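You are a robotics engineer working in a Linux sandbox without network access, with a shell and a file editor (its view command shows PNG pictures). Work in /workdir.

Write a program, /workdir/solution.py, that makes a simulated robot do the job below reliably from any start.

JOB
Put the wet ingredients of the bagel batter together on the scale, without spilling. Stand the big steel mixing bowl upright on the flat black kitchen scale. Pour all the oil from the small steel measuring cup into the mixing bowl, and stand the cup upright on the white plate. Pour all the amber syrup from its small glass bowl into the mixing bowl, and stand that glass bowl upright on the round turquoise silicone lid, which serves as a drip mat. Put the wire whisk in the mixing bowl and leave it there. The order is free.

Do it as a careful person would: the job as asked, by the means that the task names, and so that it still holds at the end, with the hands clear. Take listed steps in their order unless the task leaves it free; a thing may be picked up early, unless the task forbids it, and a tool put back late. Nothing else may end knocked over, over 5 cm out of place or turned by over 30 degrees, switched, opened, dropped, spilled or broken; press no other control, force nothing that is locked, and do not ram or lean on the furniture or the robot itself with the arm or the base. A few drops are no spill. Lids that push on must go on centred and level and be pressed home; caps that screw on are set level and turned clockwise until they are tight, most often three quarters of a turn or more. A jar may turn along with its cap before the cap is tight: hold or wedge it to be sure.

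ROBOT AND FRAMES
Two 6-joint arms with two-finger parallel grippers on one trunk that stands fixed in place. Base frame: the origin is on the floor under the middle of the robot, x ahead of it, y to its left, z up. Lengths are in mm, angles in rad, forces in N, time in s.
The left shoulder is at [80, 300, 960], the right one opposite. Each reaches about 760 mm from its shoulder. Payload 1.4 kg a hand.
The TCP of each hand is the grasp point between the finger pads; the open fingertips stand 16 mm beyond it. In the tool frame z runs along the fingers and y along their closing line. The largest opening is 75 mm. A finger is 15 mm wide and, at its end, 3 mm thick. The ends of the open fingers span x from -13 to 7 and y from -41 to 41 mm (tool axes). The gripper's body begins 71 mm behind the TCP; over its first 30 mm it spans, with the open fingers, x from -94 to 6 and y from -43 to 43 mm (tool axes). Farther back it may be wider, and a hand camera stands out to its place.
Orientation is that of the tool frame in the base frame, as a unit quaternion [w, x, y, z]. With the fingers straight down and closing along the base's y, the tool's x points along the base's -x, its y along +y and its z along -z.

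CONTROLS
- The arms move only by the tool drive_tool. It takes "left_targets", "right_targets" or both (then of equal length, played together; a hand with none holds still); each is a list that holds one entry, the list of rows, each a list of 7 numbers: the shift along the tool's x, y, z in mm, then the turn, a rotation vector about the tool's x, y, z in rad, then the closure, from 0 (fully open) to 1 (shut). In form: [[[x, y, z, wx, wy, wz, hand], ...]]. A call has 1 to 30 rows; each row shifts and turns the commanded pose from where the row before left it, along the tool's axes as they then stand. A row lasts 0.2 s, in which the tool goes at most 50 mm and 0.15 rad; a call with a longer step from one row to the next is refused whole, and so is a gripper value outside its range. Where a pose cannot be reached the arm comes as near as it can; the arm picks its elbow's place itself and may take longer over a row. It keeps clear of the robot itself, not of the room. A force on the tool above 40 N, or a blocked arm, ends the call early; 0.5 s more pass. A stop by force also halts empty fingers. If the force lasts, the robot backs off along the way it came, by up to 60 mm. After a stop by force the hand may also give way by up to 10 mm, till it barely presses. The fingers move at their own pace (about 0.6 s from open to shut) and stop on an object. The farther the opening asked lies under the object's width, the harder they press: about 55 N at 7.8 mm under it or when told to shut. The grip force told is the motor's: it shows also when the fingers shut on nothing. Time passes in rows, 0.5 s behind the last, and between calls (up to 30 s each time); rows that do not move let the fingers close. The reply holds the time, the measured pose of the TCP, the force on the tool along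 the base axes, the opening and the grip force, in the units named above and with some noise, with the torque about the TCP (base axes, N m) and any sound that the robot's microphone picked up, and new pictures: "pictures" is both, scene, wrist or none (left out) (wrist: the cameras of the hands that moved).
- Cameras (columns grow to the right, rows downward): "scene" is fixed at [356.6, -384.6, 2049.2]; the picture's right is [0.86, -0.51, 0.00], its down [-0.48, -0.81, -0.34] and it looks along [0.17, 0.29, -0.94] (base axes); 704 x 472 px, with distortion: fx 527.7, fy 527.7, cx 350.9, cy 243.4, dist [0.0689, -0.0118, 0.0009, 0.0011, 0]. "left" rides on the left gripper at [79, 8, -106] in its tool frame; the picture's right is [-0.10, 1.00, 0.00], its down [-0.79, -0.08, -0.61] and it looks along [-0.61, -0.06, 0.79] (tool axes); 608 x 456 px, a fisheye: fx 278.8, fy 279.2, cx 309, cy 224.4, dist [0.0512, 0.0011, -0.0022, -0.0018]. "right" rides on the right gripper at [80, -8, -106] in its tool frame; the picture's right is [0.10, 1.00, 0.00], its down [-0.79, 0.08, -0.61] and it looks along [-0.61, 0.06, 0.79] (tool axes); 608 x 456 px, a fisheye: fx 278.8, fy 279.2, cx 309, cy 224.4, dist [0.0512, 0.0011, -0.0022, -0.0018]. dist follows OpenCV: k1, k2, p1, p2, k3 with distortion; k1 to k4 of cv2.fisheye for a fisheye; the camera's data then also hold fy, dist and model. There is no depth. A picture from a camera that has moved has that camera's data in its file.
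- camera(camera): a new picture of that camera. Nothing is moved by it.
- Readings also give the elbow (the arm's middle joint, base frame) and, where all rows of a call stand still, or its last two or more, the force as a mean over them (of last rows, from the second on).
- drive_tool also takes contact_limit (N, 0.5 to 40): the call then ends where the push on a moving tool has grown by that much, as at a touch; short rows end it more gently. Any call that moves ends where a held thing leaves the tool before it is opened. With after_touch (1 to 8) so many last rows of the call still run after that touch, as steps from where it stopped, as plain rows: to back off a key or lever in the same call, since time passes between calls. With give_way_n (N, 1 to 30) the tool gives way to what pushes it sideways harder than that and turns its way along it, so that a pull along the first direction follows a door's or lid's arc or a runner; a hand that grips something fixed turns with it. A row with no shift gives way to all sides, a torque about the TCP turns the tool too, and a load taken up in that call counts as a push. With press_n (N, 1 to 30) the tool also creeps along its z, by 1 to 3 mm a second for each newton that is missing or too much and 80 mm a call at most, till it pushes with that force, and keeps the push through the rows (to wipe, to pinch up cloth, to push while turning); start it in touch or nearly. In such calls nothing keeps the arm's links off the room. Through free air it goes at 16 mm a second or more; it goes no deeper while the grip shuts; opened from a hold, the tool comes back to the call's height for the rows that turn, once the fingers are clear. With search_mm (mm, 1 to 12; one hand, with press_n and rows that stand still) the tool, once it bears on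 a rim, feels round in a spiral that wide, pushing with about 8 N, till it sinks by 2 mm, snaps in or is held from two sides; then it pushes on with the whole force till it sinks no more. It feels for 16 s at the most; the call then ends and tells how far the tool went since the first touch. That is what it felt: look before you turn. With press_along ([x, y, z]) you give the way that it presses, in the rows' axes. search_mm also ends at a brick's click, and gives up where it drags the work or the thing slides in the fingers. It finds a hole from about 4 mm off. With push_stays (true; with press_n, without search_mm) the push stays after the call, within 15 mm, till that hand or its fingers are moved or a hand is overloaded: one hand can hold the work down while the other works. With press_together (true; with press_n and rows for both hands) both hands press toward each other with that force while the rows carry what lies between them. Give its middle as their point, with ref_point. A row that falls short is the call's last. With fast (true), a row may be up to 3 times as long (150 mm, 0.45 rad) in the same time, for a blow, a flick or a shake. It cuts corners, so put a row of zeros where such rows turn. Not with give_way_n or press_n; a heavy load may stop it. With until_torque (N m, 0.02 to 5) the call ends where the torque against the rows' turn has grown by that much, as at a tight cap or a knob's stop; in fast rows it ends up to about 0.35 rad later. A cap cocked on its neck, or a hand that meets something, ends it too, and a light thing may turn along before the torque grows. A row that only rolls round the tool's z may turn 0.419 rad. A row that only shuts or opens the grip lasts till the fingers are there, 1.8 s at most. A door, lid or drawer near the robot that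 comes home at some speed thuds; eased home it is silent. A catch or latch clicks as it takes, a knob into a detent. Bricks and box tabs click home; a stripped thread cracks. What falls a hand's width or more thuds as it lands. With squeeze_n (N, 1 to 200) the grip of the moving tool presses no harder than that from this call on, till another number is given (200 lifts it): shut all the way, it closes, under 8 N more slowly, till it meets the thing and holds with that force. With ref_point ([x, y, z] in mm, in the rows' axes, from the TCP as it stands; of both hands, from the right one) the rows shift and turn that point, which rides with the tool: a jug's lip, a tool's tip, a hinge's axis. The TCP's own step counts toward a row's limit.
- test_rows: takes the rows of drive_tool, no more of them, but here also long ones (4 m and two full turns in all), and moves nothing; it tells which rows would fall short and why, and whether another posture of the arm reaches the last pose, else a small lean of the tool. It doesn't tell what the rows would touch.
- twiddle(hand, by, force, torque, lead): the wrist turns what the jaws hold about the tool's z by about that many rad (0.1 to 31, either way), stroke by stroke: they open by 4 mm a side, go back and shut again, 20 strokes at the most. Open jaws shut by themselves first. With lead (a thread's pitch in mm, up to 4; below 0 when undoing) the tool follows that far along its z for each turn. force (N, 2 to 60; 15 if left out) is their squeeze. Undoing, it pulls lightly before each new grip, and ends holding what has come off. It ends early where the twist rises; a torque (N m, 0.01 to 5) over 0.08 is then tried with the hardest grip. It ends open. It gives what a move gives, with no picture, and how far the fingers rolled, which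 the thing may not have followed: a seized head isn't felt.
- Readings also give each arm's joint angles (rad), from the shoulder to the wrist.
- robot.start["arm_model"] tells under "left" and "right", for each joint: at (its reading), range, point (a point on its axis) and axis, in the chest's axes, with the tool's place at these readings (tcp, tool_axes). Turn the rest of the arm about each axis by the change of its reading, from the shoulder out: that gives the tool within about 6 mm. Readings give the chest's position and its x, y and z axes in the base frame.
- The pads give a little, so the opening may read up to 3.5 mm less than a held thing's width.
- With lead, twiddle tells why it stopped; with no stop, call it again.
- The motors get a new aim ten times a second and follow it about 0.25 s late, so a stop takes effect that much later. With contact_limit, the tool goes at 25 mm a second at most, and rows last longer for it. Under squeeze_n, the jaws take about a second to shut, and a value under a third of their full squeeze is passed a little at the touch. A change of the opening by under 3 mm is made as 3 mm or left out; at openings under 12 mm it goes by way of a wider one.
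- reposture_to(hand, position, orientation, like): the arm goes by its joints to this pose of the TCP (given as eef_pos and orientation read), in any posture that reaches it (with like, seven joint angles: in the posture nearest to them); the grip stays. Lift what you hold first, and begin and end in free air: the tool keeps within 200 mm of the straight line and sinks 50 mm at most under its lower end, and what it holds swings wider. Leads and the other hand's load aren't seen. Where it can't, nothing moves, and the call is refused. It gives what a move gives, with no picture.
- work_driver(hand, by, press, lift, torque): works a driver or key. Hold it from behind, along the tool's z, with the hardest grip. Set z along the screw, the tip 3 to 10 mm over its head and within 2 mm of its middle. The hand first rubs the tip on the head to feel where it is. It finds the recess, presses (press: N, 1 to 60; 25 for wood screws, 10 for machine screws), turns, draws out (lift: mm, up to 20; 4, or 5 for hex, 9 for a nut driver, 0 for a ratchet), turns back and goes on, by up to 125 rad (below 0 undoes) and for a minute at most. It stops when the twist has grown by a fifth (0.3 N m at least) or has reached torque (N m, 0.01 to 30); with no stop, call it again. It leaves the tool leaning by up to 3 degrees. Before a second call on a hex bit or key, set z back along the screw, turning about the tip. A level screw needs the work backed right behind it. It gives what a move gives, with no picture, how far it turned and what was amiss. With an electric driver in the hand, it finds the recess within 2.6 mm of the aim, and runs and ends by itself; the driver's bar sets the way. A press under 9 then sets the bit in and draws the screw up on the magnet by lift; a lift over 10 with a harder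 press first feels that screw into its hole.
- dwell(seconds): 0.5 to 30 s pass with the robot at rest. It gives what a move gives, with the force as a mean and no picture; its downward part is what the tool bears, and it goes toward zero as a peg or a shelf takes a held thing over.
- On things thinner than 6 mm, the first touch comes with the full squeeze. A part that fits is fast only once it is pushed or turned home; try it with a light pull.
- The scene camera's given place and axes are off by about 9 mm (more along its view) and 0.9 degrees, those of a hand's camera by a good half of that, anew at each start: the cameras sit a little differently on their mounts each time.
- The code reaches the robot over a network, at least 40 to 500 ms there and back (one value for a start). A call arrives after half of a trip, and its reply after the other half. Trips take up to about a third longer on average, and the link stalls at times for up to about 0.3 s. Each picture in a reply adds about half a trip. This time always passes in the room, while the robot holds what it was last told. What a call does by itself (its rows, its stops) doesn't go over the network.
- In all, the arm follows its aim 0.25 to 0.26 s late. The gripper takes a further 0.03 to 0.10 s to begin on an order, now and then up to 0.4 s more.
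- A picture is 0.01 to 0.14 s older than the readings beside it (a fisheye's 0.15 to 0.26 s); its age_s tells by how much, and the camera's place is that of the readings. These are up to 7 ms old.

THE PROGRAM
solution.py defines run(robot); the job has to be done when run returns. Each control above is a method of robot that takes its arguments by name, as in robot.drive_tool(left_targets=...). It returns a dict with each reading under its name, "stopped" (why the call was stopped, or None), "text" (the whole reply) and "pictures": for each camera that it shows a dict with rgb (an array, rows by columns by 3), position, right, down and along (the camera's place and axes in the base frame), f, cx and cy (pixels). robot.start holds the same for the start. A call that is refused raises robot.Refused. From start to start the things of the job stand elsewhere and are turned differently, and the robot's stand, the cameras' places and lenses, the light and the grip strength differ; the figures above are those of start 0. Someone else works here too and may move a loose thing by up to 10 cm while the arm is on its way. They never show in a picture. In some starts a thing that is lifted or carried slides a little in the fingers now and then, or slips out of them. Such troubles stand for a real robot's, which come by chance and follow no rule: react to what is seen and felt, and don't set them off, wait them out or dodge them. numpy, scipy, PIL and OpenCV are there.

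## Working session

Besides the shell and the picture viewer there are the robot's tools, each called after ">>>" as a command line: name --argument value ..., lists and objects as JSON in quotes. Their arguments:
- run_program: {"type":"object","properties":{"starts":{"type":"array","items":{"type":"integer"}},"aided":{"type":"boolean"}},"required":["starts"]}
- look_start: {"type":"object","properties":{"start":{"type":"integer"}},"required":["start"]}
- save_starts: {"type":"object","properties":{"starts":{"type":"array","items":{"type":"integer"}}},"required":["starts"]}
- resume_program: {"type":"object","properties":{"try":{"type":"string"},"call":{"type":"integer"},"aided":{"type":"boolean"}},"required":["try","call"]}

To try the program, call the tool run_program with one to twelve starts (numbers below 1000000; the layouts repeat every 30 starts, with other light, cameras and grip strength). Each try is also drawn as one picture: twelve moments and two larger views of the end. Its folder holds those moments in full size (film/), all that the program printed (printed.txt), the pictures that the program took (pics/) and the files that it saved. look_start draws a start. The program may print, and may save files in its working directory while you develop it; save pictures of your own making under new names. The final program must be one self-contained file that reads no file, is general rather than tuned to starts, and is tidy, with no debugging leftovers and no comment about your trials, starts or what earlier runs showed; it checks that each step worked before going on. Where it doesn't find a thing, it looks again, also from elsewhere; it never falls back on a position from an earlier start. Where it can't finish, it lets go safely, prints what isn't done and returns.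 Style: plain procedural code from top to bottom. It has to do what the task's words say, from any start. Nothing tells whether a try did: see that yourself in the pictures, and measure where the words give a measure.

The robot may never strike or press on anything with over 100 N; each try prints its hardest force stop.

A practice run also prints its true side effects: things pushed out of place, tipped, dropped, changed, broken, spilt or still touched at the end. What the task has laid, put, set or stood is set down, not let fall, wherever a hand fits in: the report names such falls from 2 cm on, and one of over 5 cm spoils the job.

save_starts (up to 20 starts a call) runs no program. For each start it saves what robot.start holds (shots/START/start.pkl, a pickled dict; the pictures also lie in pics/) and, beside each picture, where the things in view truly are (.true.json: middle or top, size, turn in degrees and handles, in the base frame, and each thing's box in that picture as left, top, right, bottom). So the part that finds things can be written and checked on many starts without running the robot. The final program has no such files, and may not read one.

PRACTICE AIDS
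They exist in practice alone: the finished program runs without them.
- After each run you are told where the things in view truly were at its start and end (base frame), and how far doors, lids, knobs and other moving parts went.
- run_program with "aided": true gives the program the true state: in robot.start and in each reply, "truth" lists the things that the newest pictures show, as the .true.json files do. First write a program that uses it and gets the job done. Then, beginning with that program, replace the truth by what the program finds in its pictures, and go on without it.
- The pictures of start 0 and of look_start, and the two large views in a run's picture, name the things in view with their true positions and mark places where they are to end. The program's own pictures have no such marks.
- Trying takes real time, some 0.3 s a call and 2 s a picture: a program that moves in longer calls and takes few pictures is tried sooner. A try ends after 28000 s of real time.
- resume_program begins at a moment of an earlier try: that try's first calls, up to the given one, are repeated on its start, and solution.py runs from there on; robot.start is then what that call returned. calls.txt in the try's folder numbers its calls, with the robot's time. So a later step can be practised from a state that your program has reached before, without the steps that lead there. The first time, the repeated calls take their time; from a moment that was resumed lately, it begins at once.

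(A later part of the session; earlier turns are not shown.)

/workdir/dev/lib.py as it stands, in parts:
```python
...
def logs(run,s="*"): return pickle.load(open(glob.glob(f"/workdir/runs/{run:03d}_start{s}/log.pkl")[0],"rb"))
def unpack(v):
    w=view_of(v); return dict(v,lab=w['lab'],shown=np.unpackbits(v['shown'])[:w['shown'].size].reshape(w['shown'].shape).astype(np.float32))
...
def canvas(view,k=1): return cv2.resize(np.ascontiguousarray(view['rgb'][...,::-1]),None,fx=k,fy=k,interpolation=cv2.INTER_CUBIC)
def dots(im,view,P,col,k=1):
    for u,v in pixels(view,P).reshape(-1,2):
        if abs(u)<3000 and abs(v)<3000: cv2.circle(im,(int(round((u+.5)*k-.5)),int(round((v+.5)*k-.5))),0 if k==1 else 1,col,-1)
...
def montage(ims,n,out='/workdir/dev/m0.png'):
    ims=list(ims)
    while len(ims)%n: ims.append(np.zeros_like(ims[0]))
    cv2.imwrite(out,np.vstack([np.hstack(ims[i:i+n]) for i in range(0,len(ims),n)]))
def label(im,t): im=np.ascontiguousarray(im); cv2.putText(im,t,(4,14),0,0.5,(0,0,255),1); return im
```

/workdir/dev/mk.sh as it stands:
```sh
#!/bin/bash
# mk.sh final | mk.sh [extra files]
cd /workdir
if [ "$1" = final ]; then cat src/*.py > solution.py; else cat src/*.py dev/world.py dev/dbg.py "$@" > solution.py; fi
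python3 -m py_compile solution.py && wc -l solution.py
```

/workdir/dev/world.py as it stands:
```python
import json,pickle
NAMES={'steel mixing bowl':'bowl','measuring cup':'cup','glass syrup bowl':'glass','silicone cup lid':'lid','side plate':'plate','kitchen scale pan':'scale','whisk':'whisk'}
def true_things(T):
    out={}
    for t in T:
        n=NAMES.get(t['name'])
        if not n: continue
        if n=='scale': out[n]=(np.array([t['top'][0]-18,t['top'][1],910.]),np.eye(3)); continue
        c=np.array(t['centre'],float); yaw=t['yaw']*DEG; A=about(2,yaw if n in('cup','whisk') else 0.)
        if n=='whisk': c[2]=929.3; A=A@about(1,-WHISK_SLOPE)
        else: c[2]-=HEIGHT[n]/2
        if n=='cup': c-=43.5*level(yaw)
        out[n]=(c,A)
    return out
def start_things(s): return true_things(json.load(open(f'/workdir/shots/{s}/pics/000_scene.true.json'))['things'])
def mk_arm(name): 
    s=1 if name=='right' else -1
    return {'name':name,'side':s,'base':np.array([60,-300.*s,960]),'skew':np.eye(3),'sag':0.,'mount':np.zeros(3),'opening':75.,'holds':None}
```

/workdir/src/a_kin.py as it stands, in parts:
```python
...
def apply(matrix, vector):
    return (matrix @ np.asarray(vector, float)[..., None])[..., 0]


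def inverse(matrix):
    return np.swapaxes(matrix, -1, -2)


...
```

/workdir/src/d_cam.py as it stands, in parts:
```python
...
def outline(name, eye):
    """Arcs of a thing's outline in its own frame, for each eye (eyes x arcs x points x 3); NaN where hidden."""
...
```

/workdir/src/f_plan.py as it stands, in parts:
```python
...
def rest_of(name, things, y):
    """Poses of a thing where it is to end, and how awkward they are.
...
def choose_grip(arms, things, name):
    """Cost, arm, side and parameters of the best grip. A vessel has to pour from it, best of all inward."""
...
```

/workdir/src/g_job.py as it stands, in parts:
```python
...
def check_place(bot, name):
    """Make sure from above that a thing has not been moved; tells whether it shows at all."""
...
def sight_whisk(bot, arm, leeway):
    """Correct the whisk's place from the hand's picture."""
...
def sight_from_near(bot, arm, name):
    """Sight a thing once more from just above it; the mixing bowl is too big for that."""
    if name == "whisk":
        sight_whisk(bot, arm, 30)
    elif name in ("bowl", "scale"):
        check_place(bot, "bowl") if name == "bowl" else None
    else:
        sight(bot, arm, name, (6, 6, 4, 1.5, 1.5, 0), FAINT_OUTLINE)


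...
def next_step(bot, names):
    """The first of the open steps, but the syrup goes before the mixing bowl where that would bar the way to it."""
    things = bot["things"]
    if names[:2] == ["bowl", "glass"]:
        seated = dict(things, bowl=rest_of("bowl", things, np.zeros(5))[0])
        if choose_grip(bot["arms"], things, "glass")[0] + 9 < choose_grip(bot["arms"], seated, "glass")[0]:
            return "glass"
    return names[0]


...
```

```bash
cd /workdir; python3 - <<'EOF'
p='src/g_job.py'; s=open(p).read()
s=s.replace('''    """Sight a thing once more from just above it; the mixing bowl is too big for that."""
    if name == "whisk":
        sight_whisk(bot, arm, 30)
    elif name in ("bowl", "scale"):
        check_place(bot, "bowl") if name == "bowl" else None
    else:
''','''    """Sight a thing once more from just above it. The mixing bowl is too big for that, and it hides the scale."""
    if name == "whisk":
        sight_whisk(bot, arm, 30)
    elif name == "bowl":
        check_place(bot, name)
    elif name != "scale":
''')
s=s.replace('''        seated = dict(things, bowl=rest_of("bowl", things, np.zeros(5))[0])
        if choose_grip(bot["arms"], things, "glass")[0] + 9 < choose_grip(bot["arms"], seated, "glass")[0]:
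''','''        later = choose_grip(bot["arms"], dict(things, bowl=rest_of("bowl", things, np.zeros(5))[0]), "glass")[0]
        if later > 30 and choose_grip(bot["arms"], things, "glass")[0] + 9 < later:
''')
open(p,'w').write(s)
EOF
dev/mk.sh
```

```text
1421 solution.py
```

>>> run_program --starts '[1,4,7,10]' --aided true

```text
start 1: the program ran to its end; ended at 653 s after 227 calls; force stops 0; side effects: none; picture: runs/015_start1/film.png
truly, at the start (base frame, mm): steel mixing bowl middle [485.0, -458.0, 972.0], turned -5.0 degrees; kitchen scale pan top [628.0, -160.0, 928.0], turned -90.0 degrees; measuring cup middle [732.0, 60.0, 936.0], turned 0.0 degrees; side plate middle [506.0, 142.0, 920.0], turned -172.0 degrees; glass syrup bowl middle [796.0, -257.0, 935.0], turned -153.0 degrees; silicone cup lid middle [734.0, -445.0, 920.0], turned -4.0 degrees; whisk middle [440.0, -150.0, 937.0], turned 90.0 degrees; baking unit top drawer middle [609.0, 150.0, 723.0], slid to 0.0 (shut 0.0, open 380.0); bowl cupboard drawer middle [609.0, -475.0, 734.0], slid to 0.0 (shut 0.0, open 380.0)
truly, at the end (base frame, mm): steel mixing bowl middle [628.0, -159.0, 990.0], turned 63.0 degrees; kitchen scale pan top [628.0, -160.0, 928.0], turned -90.0 degrees; measuring cup middle [553.0, 148.0, 942.0], turned 9.0 degrees; side plate middle [506.0, 142.0, 920.0], turned -172.0 degrees; glass syrup bowl middle [815.0, -271.0, 935.0], turned -146.0 degrees; silicone cup lid middle [734.0, -445.0, 920.0], turned -4.0 degrees; whisk middle [586.0, -123.0, 1025.0], turned -45.0 degrees
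truly, parts that move: baking unit top drawer slides from 0 (shut) to 380 (open) mm: 0 at the start, 0 to 0 on the way, 0 at the end; bowl cupboard drawer slides from 0 (shut) to 380 (open) mm: 0 at the start, 0 to 0 on the way, 0 at the end; kitchen scale tare button slides from 0 (shut) to 2 (open) mm: -0 at the start, -0 to -0 on the way, -0 at the end
[141] Setback: the right hand's camera does not show the lid
[146] Setback: the right hand's camera does not show the lid
[151] Setback: the right hand's camera does not show the lid
[225] Setback: the glass has been moved
[286] Setback: the glass has been moved
[349] Setback: the glass has been moved
[652] Not done: pour the syrup and stand its bowl on the lid

start 4: the program ran to its end; ended at 515 s after 205 calls; force stops 0; side effects: none; picture: runs/015_start4/film.png
truly, at the start (base frame, mm): steel mixing bowl middle [510.0, -220.0, 972.0], turned -90.0 degrees; kitchen scale pan top [628.0, 40.0, 928.0], turned -90.0 degrees; measuring cup middle [732.0, 260.0, 936.0], turned 0.0 degrees; side plate middle [480.0, 415.0, 920.0], turned -82.0 degrees; glass syrup bowl middle [788.0, -106.0, 935.0], turned 5.0 degrees; silicone cup lid middle [715.0, -274.0, 920.0], turned -8.0 degrees; whisk middle [440.0, 50.0, 937.0], turned 90.0 degrees; baking unit top drawer middle [609.0, 350.0, 723.0], slid to 0.0 (shut 0.0, open 380.0); bowl cupboard drawer middle [609.0, -275.0, 734.0], slid to 0.0 (shut 0.0, open 380.0); kitchen scale tare button middle [524.0, -15.0, 929.0], slid to -0.0 (shut 0.0, open 2.0); kitchen scale middle [610.0, 40.0, 919.0], turned -90.0 degrees
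truly, at the end (base frame, mm): steel mixing bowl middle [619.0, 61.0, 990.0], turned -101.0 degrees; kitchen scale pan top [628.0, 40.0, 928.0], turned -90.0 degrees; measuring cup middle [517.0, 413.0, 942.0], turned -4.0 degrees; side plate middle [480.0, 415.0, 920.0], turned -82.0 degrees; glass syrup bowl middle [714.0, -280.0, 955.0], turned 9.0 degrees; silicone cup lid middle [715.0, -274.0, 920.0], turned -9.0 degrees; whisk middle [440.0, 50.0, 937.0], turned 90.0 degrees
truly, parts that move: baking unit top drawer slides from 0 (shut) to 380 (open) mm: 0 at the start, 0 to 0 on the way, 0 at the end; bowl cupboard drawer slides from 0 (shut) to 380 (open) mm: 0 at the start, 0 to 0 on the way, 0 at the end; kitchen scale tare button slides from 0 (shut) to 2 (open) mm: -0 at the start, -0 to -0 on the way, -0 at the end; blender pulse button slides from 0 (shut) to 3 (open) mm: -0 at the start, -0 to -0 on the way, -0 at the end
[390] Setback: the right hand's camera does not show the whisk
[429] Setback: the right hand's camera does not show the whisk
[470] Setback: the right hand's camera does not show the whisk
[507] Setback: the right hand's camera does not show the whisk
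[515] Not done: put the whisk in the mixing bowl

start 7: the program ran to its end; ended at 490 s after 194 calls; force stops 0; side effects: none; picture: runs/015_start7/film.png
truly, at the start (base frame, mm): steel mixing bowl middle [510.0, -320.0, 972.0], turned -90.0 degrees; kitchen scale pan top [628.0, -60.0, 928.0], turned -90.0 degrees; measuring cup middle [732.0, 160.0, 936.0], turned 0.0 degrees; side plate middle [491.0, 325.0, 920.0], turned -32.0 degrees; glass syrup bowl middle [801.0, -219.0, 935.0], turned -14.0 degrees; silicone cup lid middle [720.0, -350.0, 920.0], turned -90.0 degrees; whisk middle [412.0, -18.0, 937.0], turned 93.0 degrees; baking unit top drawer middle [609.0, 250.0, 723.0], slid to 0.0 (shut 0.0, open 380.0)
truly, at the end (base frame, mm): steel mixing bowl middle [628.0, -48.0, 990.0], turned -94.0 degrees; kitchen scale pan top [628.0, -60.0, 928.0], turned -90.0 degrees; measuring cup middle [528.0, 350.0, 942.0], turned 34.0 degrees; side plate middle [491.0, 325.0, 920.0], turned -32.0 degrees; glass syrup bowl middle [715.0, -352.0, 955.0], turned 6.0 degrees; silicone cup lid middle [720.0, -350.0, 920.0], turned -90.0 degrees; whisk middle [582.0, -20.0, 1025.0], turned -27.0 degrees
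truly, parts that move: baking unit top drawer slides from 0 (shut) to 380 (open) mm: 0 at the start, 0 to 0 on the way, 0 at the end; kitchen scale tare button slides from 0 (shut) to 2 (open) mm: -0 at the start, -0 to -0 on the way, -0 at the end; blender pulse button slides from 0 (shut) to 3 (open) mm: -0 at the start, -0 to -0 on the way, -0 at the end
[489] All four steps are done.

start 10: the program ran to its end; ended at 832 s after 314 calls; force stops 0; side effects: none; picture: runs/015_start10/film.png
truly, at the start (base frame, mm): steel mixing bowl middle [510.0, -420.0, 972.0], turned -90.0 degrees; kitchen scale pan top [628.0, -160.0, 928.0], turned -90.0 degrees; measuring cup middle [732.0, 60.0, 936.0], turned 0.0 degrees; side plate middle [458.0, 202.0, 920.0], turned -83.0 degrees; glass syrup bowl middle [808.0, -283.0, 935.0], turned -8.0 degrees; silicone cup lid middle [713.0, -436.0, 920.0], turned 94.0 degrees; whisk middle [440.0, -150.0, 937.0], turned 90.0 degrees; baking unit top drawer middle [609.0, 150.0, 723.0], slid to 0.0 (shut 0.0, open 380.0); bowl cupboard drawer middle [609.0, -475.0, 734.0], slid to 0.0 (shut 0.0, open 380.0)
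truly, at the end (base frame, mm): steel mixing bowl middle [624.0, -141.0, 990.0], turned -95.0 degrees; kitchen scale pan top [628.0, -160.0, 928.0], turned -90.0 degrees; measuring cup middle [506.0, 192.0, 942.0], turned -10.0 degrees; side plate middle [458.0, 202.0, 920.0], turned -83.0 degrees; glass syrup bowl middle [718.0, -443.0, 955.0], turned 12.0 degrees; silicone cup lid middle [714.0, -436.0, 920.0], turned 94.0 degrees; whisk middle [634.0, -195.0, 1024.0], turned 99.0 degrees
truly, parts that move: baking unit top drawer slides from 0 (shut) to 380 (open) mm: 0 at the start, 0 to 0 on the way, 0 at the end; bowl cupboard drawer slides from 0 (shut) to 380 (open) mm: 0 at the start, 0 to 0 on the way, 0 at the end; kitchen scale tare button slides from 0 (shut) to 2 (open) mm: -0 at the start, -0 to -0 on the way, -0 at the end
[151] Setback: the right hand's camera does not show the lid
[157] Setback: the right hand's camera does not show the lid
[163] Setback: the right hand's camera does not show the lid
[303] Setback: the right hand's camera does not show the lid
[309] Setback: the right hand's camera does not show the lid
[315] Setback: the right hand's camera does not show the lid
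[519] Setback: the right arm did not get through
[831] All four steps are done.
```

```bash
cd /workdir; cut -c1-200 runs/015_start1/dbg.txt | grep -v "find radi \(scale\|plate\|whisk\|cup\)" | head -110
```

```text
[  8.6] mount left [ 0.3 -0.6 -0.4]
[ 17.7] mount right [-1.6 -2.9 -3.4]
[ 18.6]   find radi bowl match 0.74 edge 0.68 at [ 486. -472.  910.] err [  1. -14.   0.] moved 
[ 18.6]   find radi lid match 1.00 edge 0.59 at [ 736. -460.  910.] err [  2. -15.   0.] moved 
[ 18.6]   find radi glass match 0.90 edge 0.69 at [ 798. -272.  910.] err [  2. -15.   0.] moved 
[ 18.6] GRIP glass 110.8 right 1 [68. 23. 18. 24.]
[ 18.6] GRIP glass 24.9 right -1 [-53.  28.  19.  -1.]
[ 18.6] TAKE glass call 11
[ 18.6] GRIP glass 24.9 right -1 [-53.  28.  19.  -1.]
[ 43.8]   CHECK glass
[ 43.8]   find radi glass match 0.87 edge 0.69 at [ 798. -272.  910.] err [  2. -15.   0.] moved [0. 0. 0.]
[ 45.3]   sight glass 0.65 shift [ 8. 20.  0.] skew [2.6 0.3 1.2] sag -4.0 err [10.  5.  0.]
[ 52.1]   settle 0 calls, off [-0.4  1.8  2.1] 0.5 deg
[ 52.1]   CHECK glass
[ 52.1]   find radi glass match 0.14 NONE
[ 53.4]   sight glass 0.43 shift [ 7. -8.  0.] skew [ 2.3 -0.2  2.6] sag -6.2 err [17. -3.  0.]
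[ 59.8]   settle 4 calls, off [-0.7 -0.4 -0.7] 0.3 deg
[ 68.6]   lower 7 calls, left 0.3 lag 9.5
[ 74.9] POUR right call 31
[ 75.8]   hold glass 0.46 width 5.1 change [-5.  0.  9.] [  0. -11.   3.] err before [ 6. -7.  4.] after [15. -2.  4.] tilt 2->10 {'yaw': -158.0, 'tilt': 6, 'foot_top_z': [951.0, 1013.0]}
[ 75.8]   find radi bowl match 0.82 edge 0.67 at [ 503. -465.  910.] err [18. -7.  0.] moved [ 2. -6.  0.]
[ 87.4]   settle 1 calls, off [-0.5  0.5 -0.1] 0.3 deg
[ 87.4]   CHECK bowl
[ 87.4]   find radi bowl match 0.57 edge 0.68 at [ 505. -460.  910.] err [20. -2.  0.] moved [2. 5. 0.]
[133.8] PUT right call 43
[133.8]   find radi lid match 1.00 edge 0.59 at [ 752. -448.  910.] err [18. -3.  0.] moved [ 0. -0.  0.]
[139.8]   CHECK lid
[139.8]   find radi lid match 1.00 edge 0.58 at [ 752. -447.  910.] err [18. -2.  0.] moved [0. 0. 0.]
[141.3] PRINT Setback: the right hand's camera does not show the lid
[141.3] PUT right call 47
[141.3]   find radi lid match 1.00 edge 0.57 at [ 752. -447.  910.] err [18. -2.  0.] moved [-0.  0.  0.]
[144.4]   CHECK lid
[144.4]   find radi lid match 1.00 edge 0.58 at [ 752. -448.  910.] err [18. -3.  0.] moved [-0. -0.  0.]
[145.8] PRINT Setback: the right hand's camera does not show the lid
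[145.8] PUT right call 51
[145.8]   find radi lid match 1.00 edge 0.57 at [ 752. -448.  910.] err [18. -3.  0.] moved [ 0. -0.  0.]
[149.2]   CHECK lid
[149.2]   find radi lid match 1.00 edge 0.58 at [ 752. -448.  910.] err [18. -3.  0.] moved [-0. -0.  0.]
[150.8] PRINT Setback: the right hand's camera does not show the lid
[159.8]   settle 2 calls, off [ 0.3 -0.1 -2.5] 0.5 deg
[168.9]   settle 8 calls, off [ 0.7  0.  -1.2] 0.0 deg
[172.4]   lower 2 calls, left 14.5 lag -7.2
[172.4] LET_GO right call 68
[176.8] PARK right call 70
[182.9]   ** TRUE MOVE glass [148. 243. -96.] to [ 815. -271.  910.] {'yaw': -146.0, 'tilt': 0, 'foot_top_z': [910.0, 960.0]}
[182.9]   find radi bowl match 0.75 edge 0.68 at [ 501. -459.  910.] err [16. -1.  0.] moved [-2.  6.  0.]
[182.9]   find radi lid match 1.00 edge 0.59 at [ 752. -448.  910.] err [18. -3.  0.] moved [-0. -0.  0.]
[182.9]     rim 0.61
[182.9]   find radi glass match 0.00 edge 0.64 at [ 831. -274.  910.] err [16. -3.  0.] moved [ 1. -5.  0.]
[182.9] GRIP glass 202.0 right 1 [46. 31. 41. 10.]
[182.9] GRIP glass 51.1 right -1 [-43.  25.  34.  -6.]
[182.9] TAKE glass call 73
[182.9] GRIP glass 51.1 right -1 [-43.  25.  34.  -6.]
[213.1]   CHECK glass
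[213.1]     rim 0.55
[213.1]   find radi glass match 0.00 edge 0.64 at [ 832. -273.  910.] err [17. -2.  0.] moved [1. 1. 0.]
[215.2]   sight glass 0.63 shift [-7.  8.  0.] skew [ 2.  -0.5  1.1] sag -5.5 err [10.  5.  0.]
[225.4]   settle 3 calls, off [-0.2 -0.5 -1.2] 0.4 deg
[225.4]   CHECK glass
[225.4]     rim 0.49
[225.4]   find radi glass match 0.00 edge 0.47 at [ 930. -332.  910.] err [115. -61.   0.] moved [105. -65.   0.]
[225.4] PRINT Setback: the glass has been moved
[229.4] PARK right call 83
[235.4]   find radi bowl match 0.75 edge 0.68 at [ 495. -452.  910.] err [10.  6.  0.] moved [0. 0. 0.]
[235.4]   find radi lid match 1.00 edge 0.59 at [ 745. -440.  910.] err [11.  5.  0.] moved [0. 0. 0.]
[235.4]     rim 0.58
[235.4]   find radi glass match 0.00 edge 0.64 at [ 825. -266.  910.] err [10.  5.  0.] moved [-105.   65.    0.]
[235.4] GRIP glass 151.9 right -1 [ 19.  34.  70. -21.]
[235.4] GRIP glass 41.2 right -1 [-35.  27.  31. -11.]
[235.4] TAKE glass call 86
[235.4] GRIP glass 41.2 right -1 [-35.  27.  31. -11.]
[270.4]   CHECK glass
[270.4]     rim 0.59
[270.4]   find radi glass match 0.00 edge 0.64 at [ 826. -266.  910.] err [11.  5.  0.] moved [ 1. -0.  0.]
[272.5]   sight glass 0.60 shift [-1.  0.  0.] skew [ 1.9 -0.5  0.8] sag -5.4 err [9. 5. 0.]
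[286.3]   settle 5 calls, off [ 0.1 -0.7  1.7] 0.5 deg
[286.3]   CHECK glass
[286.3]     rim 0.5
[286.3]   find radi glass match 0.00 edge 0.47 at [ 929. -332.  910.] err [114. -61.   0.] moved [105. -66.   0.]
[286.3] PRINT Setback: the glass has been moved
[290.1] PARK right call 98
[296.1]   find radi bowl match 0.75 edge 0.68 at [ 494. -451.  910.] err [9. 7. 0.] moved [ 0. -0.  0.]
[296.1]   find radi lid match 1.00 edge 0.59 at [ 744. -440.  910.] err [10.  5.  0.] moved [-0. -0.  0.]
[296.1]     rim 0.58
[296.1]   find radi glass match 0.00 edge 0.64 at [ 824. -266.  910.] err [9. 5. 0.] moved [-105.   66.    0.]
[296.1] GRIP glass 182.1 right 1 [52. 18. 18. 34.]
[296.1] GRIP glass 40.3 right -1 [-43.  27.  31.  -7.]
[296.1] TAKE glass call 101
[296.1] GRIP glass 40.3 right -1 [-43.  27.  31.  -7.]
[333.4]   CHECK glass
[333.4]     rim 0.58
[333.4]   find radi glass match 0.00 edge 0.66 at [ 824. -266.  910.] err [9. 5. 0.] moved [0. 0. 0.]
[335.7]   sight glass 0.60 shift [1. 1. 0.] skew [ 1.5 -0.9  1. ] sag -5.7 err [10.  6.  0.]
[348.8]   settle 5 calls, off [-0.1 -1.1 -3.6] 1.0 deg
[348.8]   CHECK glass
[348.8]     rim 0.48
[348.8]   find radi glass match 0.00 edge 0.47 at [ 931. -331.  910.] err [116. -60.   0.] moved [105. -66.   0.]
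[348.8] PRINT Setback: the glass has been moved
[352.5] PARK right call 113
[358.6]   find radi bowl match 0.75 edge 0.68 at [ 495. -451.  910.] err [10.  7.  0.] moved [-0.  0.  0.]
[358.6]   find radi lid match 1.00 edge 0.59 at [ 746. -439.  910.] err [12.  6.  0.] moved [-0.  0.  0.]
[358.6]     rim 0.61
[358.6]   find radi glass match 0.00 edge 0.64 at [ 825. -265.  910.] err [10.  6.  0.] moved [-106.   66.    0.]
[358.6] TAKE bowl call 116
[358.6] GRIP bowl 0.0 right -1 [-101.   33.   -0.    0.]
[382.9]   CHECK bowl
[382.9]   find radi bowl match 0.71 edge 0.70 at [ 499. -451.  910.] err [14.  7.  0.] moved [ 3. -1.  0.]
[384.8]   sight bowl 0.55 shift [  7. -13.   0.] skew [3.5 2.9 2.6] sag -2.2 err [17. -6.  0.]
[395.7]   settle 1 calls, off [ 0.8  0.6 -0.8] 0.3 deg
[395.7]   CHECK bowl
```

```bash
cd /workdir; grep -A14 "TAKE whisk" runs/015_start4/dbg.txt | cut -c1-180 | head -32; grep -h "ANCHOR" -B6 -A12 runs/015_start*/dbg.txt | cut -c1-900
```

```text
[356.1] TAKE whisk call 144
[356.1] GRIP whisk 11.9 right -1 [ -7.   1. -20.   6.]
[376.5]   handle 0.67 shift [17.  2.] err [-4. -2.]
[381.3]   settle 1 calls, off [-0.9  0.8 -1.4] 0.2 deg
[382.0]   handle 0.65 shift [11.  0.] err [ 7. -1.]
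[384.3]   settle 1 calls, off [ 0.9 -0.7 -0.1] 0.2 deg
[389.2]   lower 3 calls, left 20.5 lag 25.4
[390.0]   handle 0.46 shift [-1. -1.] err [ 6. -2.]
[390.0] PRINT Setback: the right hand's camera does not show the whisk
[392.6] PARK right call 156
[398.0]   find radi bowl match 0.73 edge 0.63 at [634.  49. 928.] err [ 15. -12.   0.] moved [-0. -0.  0.]
[398.0]     rim 0.7
[398.0]   find radi glass match 0.00 edge 0.74 at [ 727. -300.  930.] err [ 13. -20.   0.] moved [-0.  0.  0.]
[398.0]     rim 0.42
[398.0]   find radi cup match 0.30 edge 0.41 at [482. 409. 918.] err [ 8. -7.  2.] moved [ 0. -0.  0.]
--
[398.0] TAKE whisk call 159
[398.0] GRIP whisk 11.9 right -1 [-7.  1.  4. -8.]
[416.8]   handle 0.67 shift [17.  2.] err [-4. -2.]
[420.8]   settle 1 calls, off [-0.3 -0.3 -0.9] 0.3 deg
[421.5]   handle 0.65 shift [11.  0.] err [ 7. -1.]
[423.8]   settle 1 calls, off [0.3 0.1 0.2] 0.3 deg
[428.6]   lower 3 calls, left 20.8 lag 26.2
[429.4]   handle 0.45 shift [ 1. -1.] err [ 8. -2.]
[429.4] PRINT Setback: the right hand's camera does not show the whisk
[432.0] PARK right call 171
[437.3]   find radi bowl match 0.73 edge 0.63 at [634.  49. 928.] err [ 15. -12.   0.] moved [0. 0. 0.]
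[437.3]     rim 0.7
[437.3]   find radi glass match 0.00 edge 0.74 at [ 727. -300.  930.] err [ 13. -20.   0.] moved [ 0. -0.  0.]
[437.3]     rim 0.42
[437.3]   find radi cup match 0.28 edge 0.41 at [482. 409. 918.] err [ 8. -7.  2.] moved [ 0. -0.  0.]
--
[488.6]     rim 0.52
[488.6]   find radi glass match 0.00 edge 0.72 at [ 827. -304.  910.] err [-10.   2.  -2.] moved [ 1. -0.  0.]
[491.2]   sight glass 0.45 shift [4. 1. 0.] skew [-2.8 -1.   3.7] sag 0.7 err [-7.  3. -2.]
[506.1]   settle 9 calls, off [-0.6  0.7 -7.1] 0.9 deg
[510.8]   lower 3 calls, left 0.9 lag 3.7
[512.8] STOPPED drive_tool stopped in row 20 (right hand): the held thing left the tool; the commanded pose is now the measured one
[518.3]   ANCHOR aim [ -6.  57.  27.  43.  57. -41.] read [ -8.  65.  27.  30.  48. -60.] time: 518.3
left_eef_pos: [252.9, 480.3, 1220.6]
left_orientation: [0.462, -0.316, 0.808, 0.183]
left_wrist_force: [0.6, -0.3, 0.7]
left_ft_torque: [0.0, 0.0, 0.02]
left_grip_width: 75.0
left_gripper_force: 0.1
left_joint angles: [-0.752, -0.452, 0.0, 1.454, 1.1, 1.567, -0.005]
left_elbow: [-8.9, 235.0, 1198.2]
right_eef_pos: [748.7, -310.2, 991.5]
right_orientation: [0.552, -0.517, 0.654, 0.003]
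right_wrist_force: [-1.0, -0.3, 0.1]
right_ft_torque: [0.06, -0.02, 0.1]
```

```bash
cd /workdir; cat > dev/t37.py <<'EOF'
exec(open('/workdir/dev/lib.py').read())
# run name spread0 starts...
run,name,sp=int(sys.argv[1]),sys.argv[2],int(sys.argv[3]); ims=[]
for s in map(int,sys.argv[4:]):
    for e in logs(run,s):
        if e['kind']!='fit' or e['name']!=name or e['spread'][0]!=sp: continue
        v=unpack(e['view']); im=canvas(v); im[v['shown']==0]//=2
        for (at,A),c in ((e['guess'],(0,0,255)),(e['pose'],(0,255,0))):
            dots(im,v,at+outline(name,apply(inverse(A),v['position']-at)[None])[0]@A.T,c)
        ims.append(label(cv2.resize(im,None,fx=.8,fy=.8,interpolation=cv2.INTER_AREA),f"{s} t{e['t']:.0f} {e['score']:.2f}"))
montage(ims[:12],3)
EOF
python3 dev/t37.py 15 lid 16 1 10 4; cut -c1-200 runs/015_start10/dbg.txt | grep -v "find radi \(scale\|plate\|whisk\|cup\|bowl\|lid\)" | sed -n 1,150p | grep -v "settle\|CHECK\|rim"
```

```text
[  8.5] mount left [ 1.3 -2.6  4. ]
[ 18.3] mount right [-0.1 -1.3 -2.2]
[ 19.4]   find radi glass match 1.00 edge 0.73 at [ 806. -278.  910.] err [-2.  5.  0.] moved 
[ 19.4] GRIP glass 70.3 right 1 [65. 25. 30. 18.]
[ 19.4] GRIP glass 41.7 right -1 [-62.  25.  23.  -4.]
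[ 19.4] TAKE glass call 11
[ 19.4] GRIP glass 41.7 right -1 [-62.  25.  23.  -4.]
[ 47.4]   find radi glass match 1.00 edge 0.74 at [ 807. -278.  910.] err [-1.  5.  0.] moved [ 0. -0.  0.]
[ 49.3]   sight glass 0.69 shift [ 2. -6.  0.] skew [ 0.1  0.3 -0.2] sag 1.8 err [ 0. -0.  0.]
[ 58.7]   find radi glass match 0.28 NONE
[ 60.4]   sight glass 0.38 shift [ 6. -1.  0.] skew [-0.4  1.1 -0.4] sag 1.7 err [ 6. -2.  0.]
[ 78.0]   lower 4 calls, left -0.8 lag 10.0
[ 84.8] POUR right call 32
[ 85.8]   hold glass 0.46 width 6.1 change [-3. -2.  7.] [ 1. -4. -0.] err before [-1. -3.  3.] after [ 7. -2.  3.] tilt 2->2 {'yaw': -4.0, 'tilt': 3, 'foot_top_z': [952.0, 1007.0]}
[143.6] PUT right call 43
[151.4] PRINT Setback: the right hand's camera does not show the lid
[151.4] PUT right call 47
[156.9] PRINT Setback: the right hand's camera does not show the lid
[156.9] PUT right call 51
[162.7] PRINT Setback: the right hand's camera does not show the lid
[194.4]   lower 3 calls, left 10.1 lag 6.6
[194.4] LET_GO right call 71
[199.2] PARK right call 73
[205.9]   ** TRUE MOVE glass [286. 129. -89.] to [ 829. -297.  910.] {'yaw': 3.0, 'tilt': 0, 'foot_top_z': [910.0, 960.0]}
[205.9]   find radi glass match 0.00 edge 0.71 at [ 835. -299.  910.] err [ 6. -2.  0.] moved [ 6. -2.  0.]
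[205.9] GRIP glass 147.0 right -1 [ -2.  31.  61. -12.]
[205.9] GRIP glass 119.0 right -1 [-49.  23.  46. -26.]
[205.9] TAKE glass call 76
[205.9] GRIP glass 119.0 right -1 [-49.  23.  46. -26.]
[237.9]   find radi glass match 0.00 edge 0.71 at [ 836. -299.  910.] err [ 7. -2.  0.] moved [1. 0. 0.]
[240.4]   sight glass 0.57 shift [-5.  2.  0.] skew [-0.4  0.3 -0.8] sag 0.6 err [1. 0. 0.]
[251.8]   find radi glass match 0.00 edge 0.73 at [ 830. -297.  910.] err [1. 0. 0.] moved [1. 0. 0.]
[254.4]   sight glass 0.39 shift [ 0. -3.  0.] skew [-0.6  0.5 -0.9] sag 2.9 err [ 1. -3.  0.]
[281.2]   lower 8 calls, left -3.4 lag 20.6
[289.0] PUT right call 104
[303.1] PRINT Setback: the right hand's camera does not show the lid
[303.1] PUT right call 109
[309.2] PRINT Setback: the right hand's camera does not show the lid
[309.2] PUT right call 113
[315.4] PRINT Setback: the right hand's camera does not show the lid
[342.4]   lower 4 calls, left 4.0 lag 0.1
[342.4] LET_GO right call 129
[347.5] PARK right call 131
[354.3]   ** TRUE MOVE glass [298. 130. -93.] to [ 837. -306.  912.] {'yaw': 8.0, 'tilt': 5, 'foot_top_z': [907.0, 967.0]}
[354.3]   find radi glass match 0.01 edge 0.69 at [ 836. -309.  910.] err [-1. -3. -2.] moved [10.  1.  0.]
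[354.3] GRIP glass 104.4 right -1 [  1.  37.  57. -13.]
[354.3] GRIP glass 116.3 right -1 [-60.  23.  47. -10.]
[354.3] TAKE bowl call 134
[354.3] GRIP bowl 0.0 right 1 [31. 33. -0. -0.]
[394.1]   sight bowl 0.50 shift [5. 3. 0.] skew [-0.8  0.5 -0.2] sag 5.5 err [4. 3. 0.]
[412.5]   lower 3 calls, left -2.9 lag 3.3
[418.1] PUT right call 147
[418.1]   hold bowl 0.67 width 6.5 change [-3.  7. 10.] [ 0. -0. -0.] err before [-2. -4. 10.] after [ 7.  5. 10.] tilt 3->3 {'yaw': -93.0, 'tilt': 6, 'foot_top_z': [944.0, 1103.0]}
[430.7]   hold bowl 0.67 width 6.5 change [-1.  0.  2.] [-0.  0.  0.] err before [10.  7. 11.] after [12.  7. 11.] tilt 4->4 {'yaw': -93.0, 'tilt': 4, 'foot_top_z': [939.0, 1089.0]}
[444.3]   lower 4 calls, left 14.2 lag 1.4
[444.3] LET_GO right call 163
[449.7] PARK right call 165
[454.9]   ** TRUE MOVE bowl [  9.   6. -24.] to [ 630. -153.  928.] {'yaw': -93.0, 'tilt': 0, 'foot_top_z': [928.0, 1053.0]}
[454.9]   find radi glass match 0.00 edge 0.69 at [ 841. -306.  910.] err [ 4.  0. -2.] moved [ 0. -0.  0.]
[454.9] TAKE glass call 168
[454.9] GRIP glass 122.1 right -1 [-14.  32.  67.  -1.]
[477.6]   find radi glass match 0.00 edge 0.71 at [ 841. -306.  910.] err [ 4.  0. -2.] moved [-0. -0.  0.]
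[480.1]   sight glass 0.57 shift [-15.   2.   0.] skew [-2.5 -0.9  2.8] sag 1.7 err [-11.   2.  -2.]
[488.6]   find radi glass match 0.00 edge 0.72 at [ 827. -304.  910.] err [-10.   2.  -2.] moved [ 1. -0.  0.]
[491.2]   sight glass 0.45 shift [4. 1. 0.] skew [-2.8 -1.   3.7] sag 0.7 err [-7.  3. -2.]
[510.8]   lower 3 calls, left 0.9 lag 3.7
[512.8] STOPPED drive_tool stopped in row 20 (right hand): the held thing left the tool; the commanded pose is now the measured one
[518.3]   ANCHOR aim [ -6.  57.  27.  43.  57. -41.] read [ -8.  65.  27.  30.  48. -60.] time: 518.3
left_eef_pos: [252.9, 480.3, 1220.6]
left_orientation: [0.462, -0.316, 0.808, 0.183]
left_wrist_force: [0.6, -0.3, 0.7]
left_ft_torque: [0.0, 0.0, 0.02]
left_grip_width: 75.0
left_gripper_force: 0.1
left_joint angles: [-0.752, -0.452, 0.0, 1.454, 1.1, 1.567, -0.005]
left_elbow: [-8.9, 235.0, 1198.2]
right_eef_pos: [748.7, -310.2, 991.5]
right_orientation: [0.552, -0.517, 0.654, 0.003]
right_wrist_force: [-1.0, -0.3, 0.1]
right_ft_torque: [0.06, -0.02, 0.1]
right_grip_width: 0.0
right_gripper_force: 38.9
right_joint angles: [-0.134, 1.127, 0.0, 0.466, 0.527, 0.843, -1.051]
right_elbow: [316.1, -335.0, 1073.0]
right joints allow a turn about the tool's z of: [0.0, -0.873]
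chest position: [0.2, -0.1, 960.0]
chest axes: [[1.0, 0.0, 0.0], [0.0, 1.0, 0.0], [0.0, 0.0, 1.0]]
stopped in row 20 (right hand): the held thing left the tool; the commanded pose is now the measured one
[519.4] PRINT Setback: the right arm did not get through
[519.4] LET_GO right call 192
[524.3] PARK right call 194
[530.2]   ** TRUE MOVE bowl [-7. 12.  0.] to [ 624. -141.  928.] {'yaw': -95.0, 'tilt': 0, 'foot_top_z': [928.0, 1053.0]}
[530.2]   ** TRUE MOVE glass [-40. -26.  -2.] to [ 797. -332.  910.] {'yaw': -4.0, 'tilt': 0, 'foot_top_z': [910.0, 960.0]}
[530.2]   find radi glass match 0.00 edge 0.70 at [ 791. -329.  910.] err [-6.  3.  0.] moved [-7.  6.  0.]
[530.2] TAKE glass call 197
[530.2] GRIP glass 12.6 right 1 [54. 33. 20.  5.]
[549.9]   find radi glass match 0.00 edge 0.70 at [ 791. -329.  910.] err [-6.  3.  0.] moved [0. 0. 0.]
[552.2]   sight glass 0.64 shift [ 5. -0.  0.] skew [ 1.1 -0.3  0.2] sag 3.2 err [-1.  3.  0.]
[563.2]   find radi glass match 0.00 edge 0.71 at [ 797. -329.  910.] err [-0.  3.  0.] moved [0. 0. 0.]
[565.6]   sight glass 0.44 shift [ 0. -1.  0.] skew [1.6 0.5 0.3] sag 3.6 err [-0.  2.  0.]
[574.5]   lower 3 calls, left -2.2 lag -0.9
[580.9] PUT right call 213
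[587.5]   sight lid 0.56 shift [ 0. -4.  0.] skew [1.5 0.4 0.4] sag -2.8 err [-2. -1.  0.]
[589.3]   hold glass 0.44 width 5.0 change [-1. -2.  5.] [ 0. -4. -2.] err before [-2.  3.  6.] after [ 2. -0.  3.] tilt 12->7 {'yaw': 34.0, 'tilt': 4, 'foot_top_z': [982.0, 1041.0]}
```

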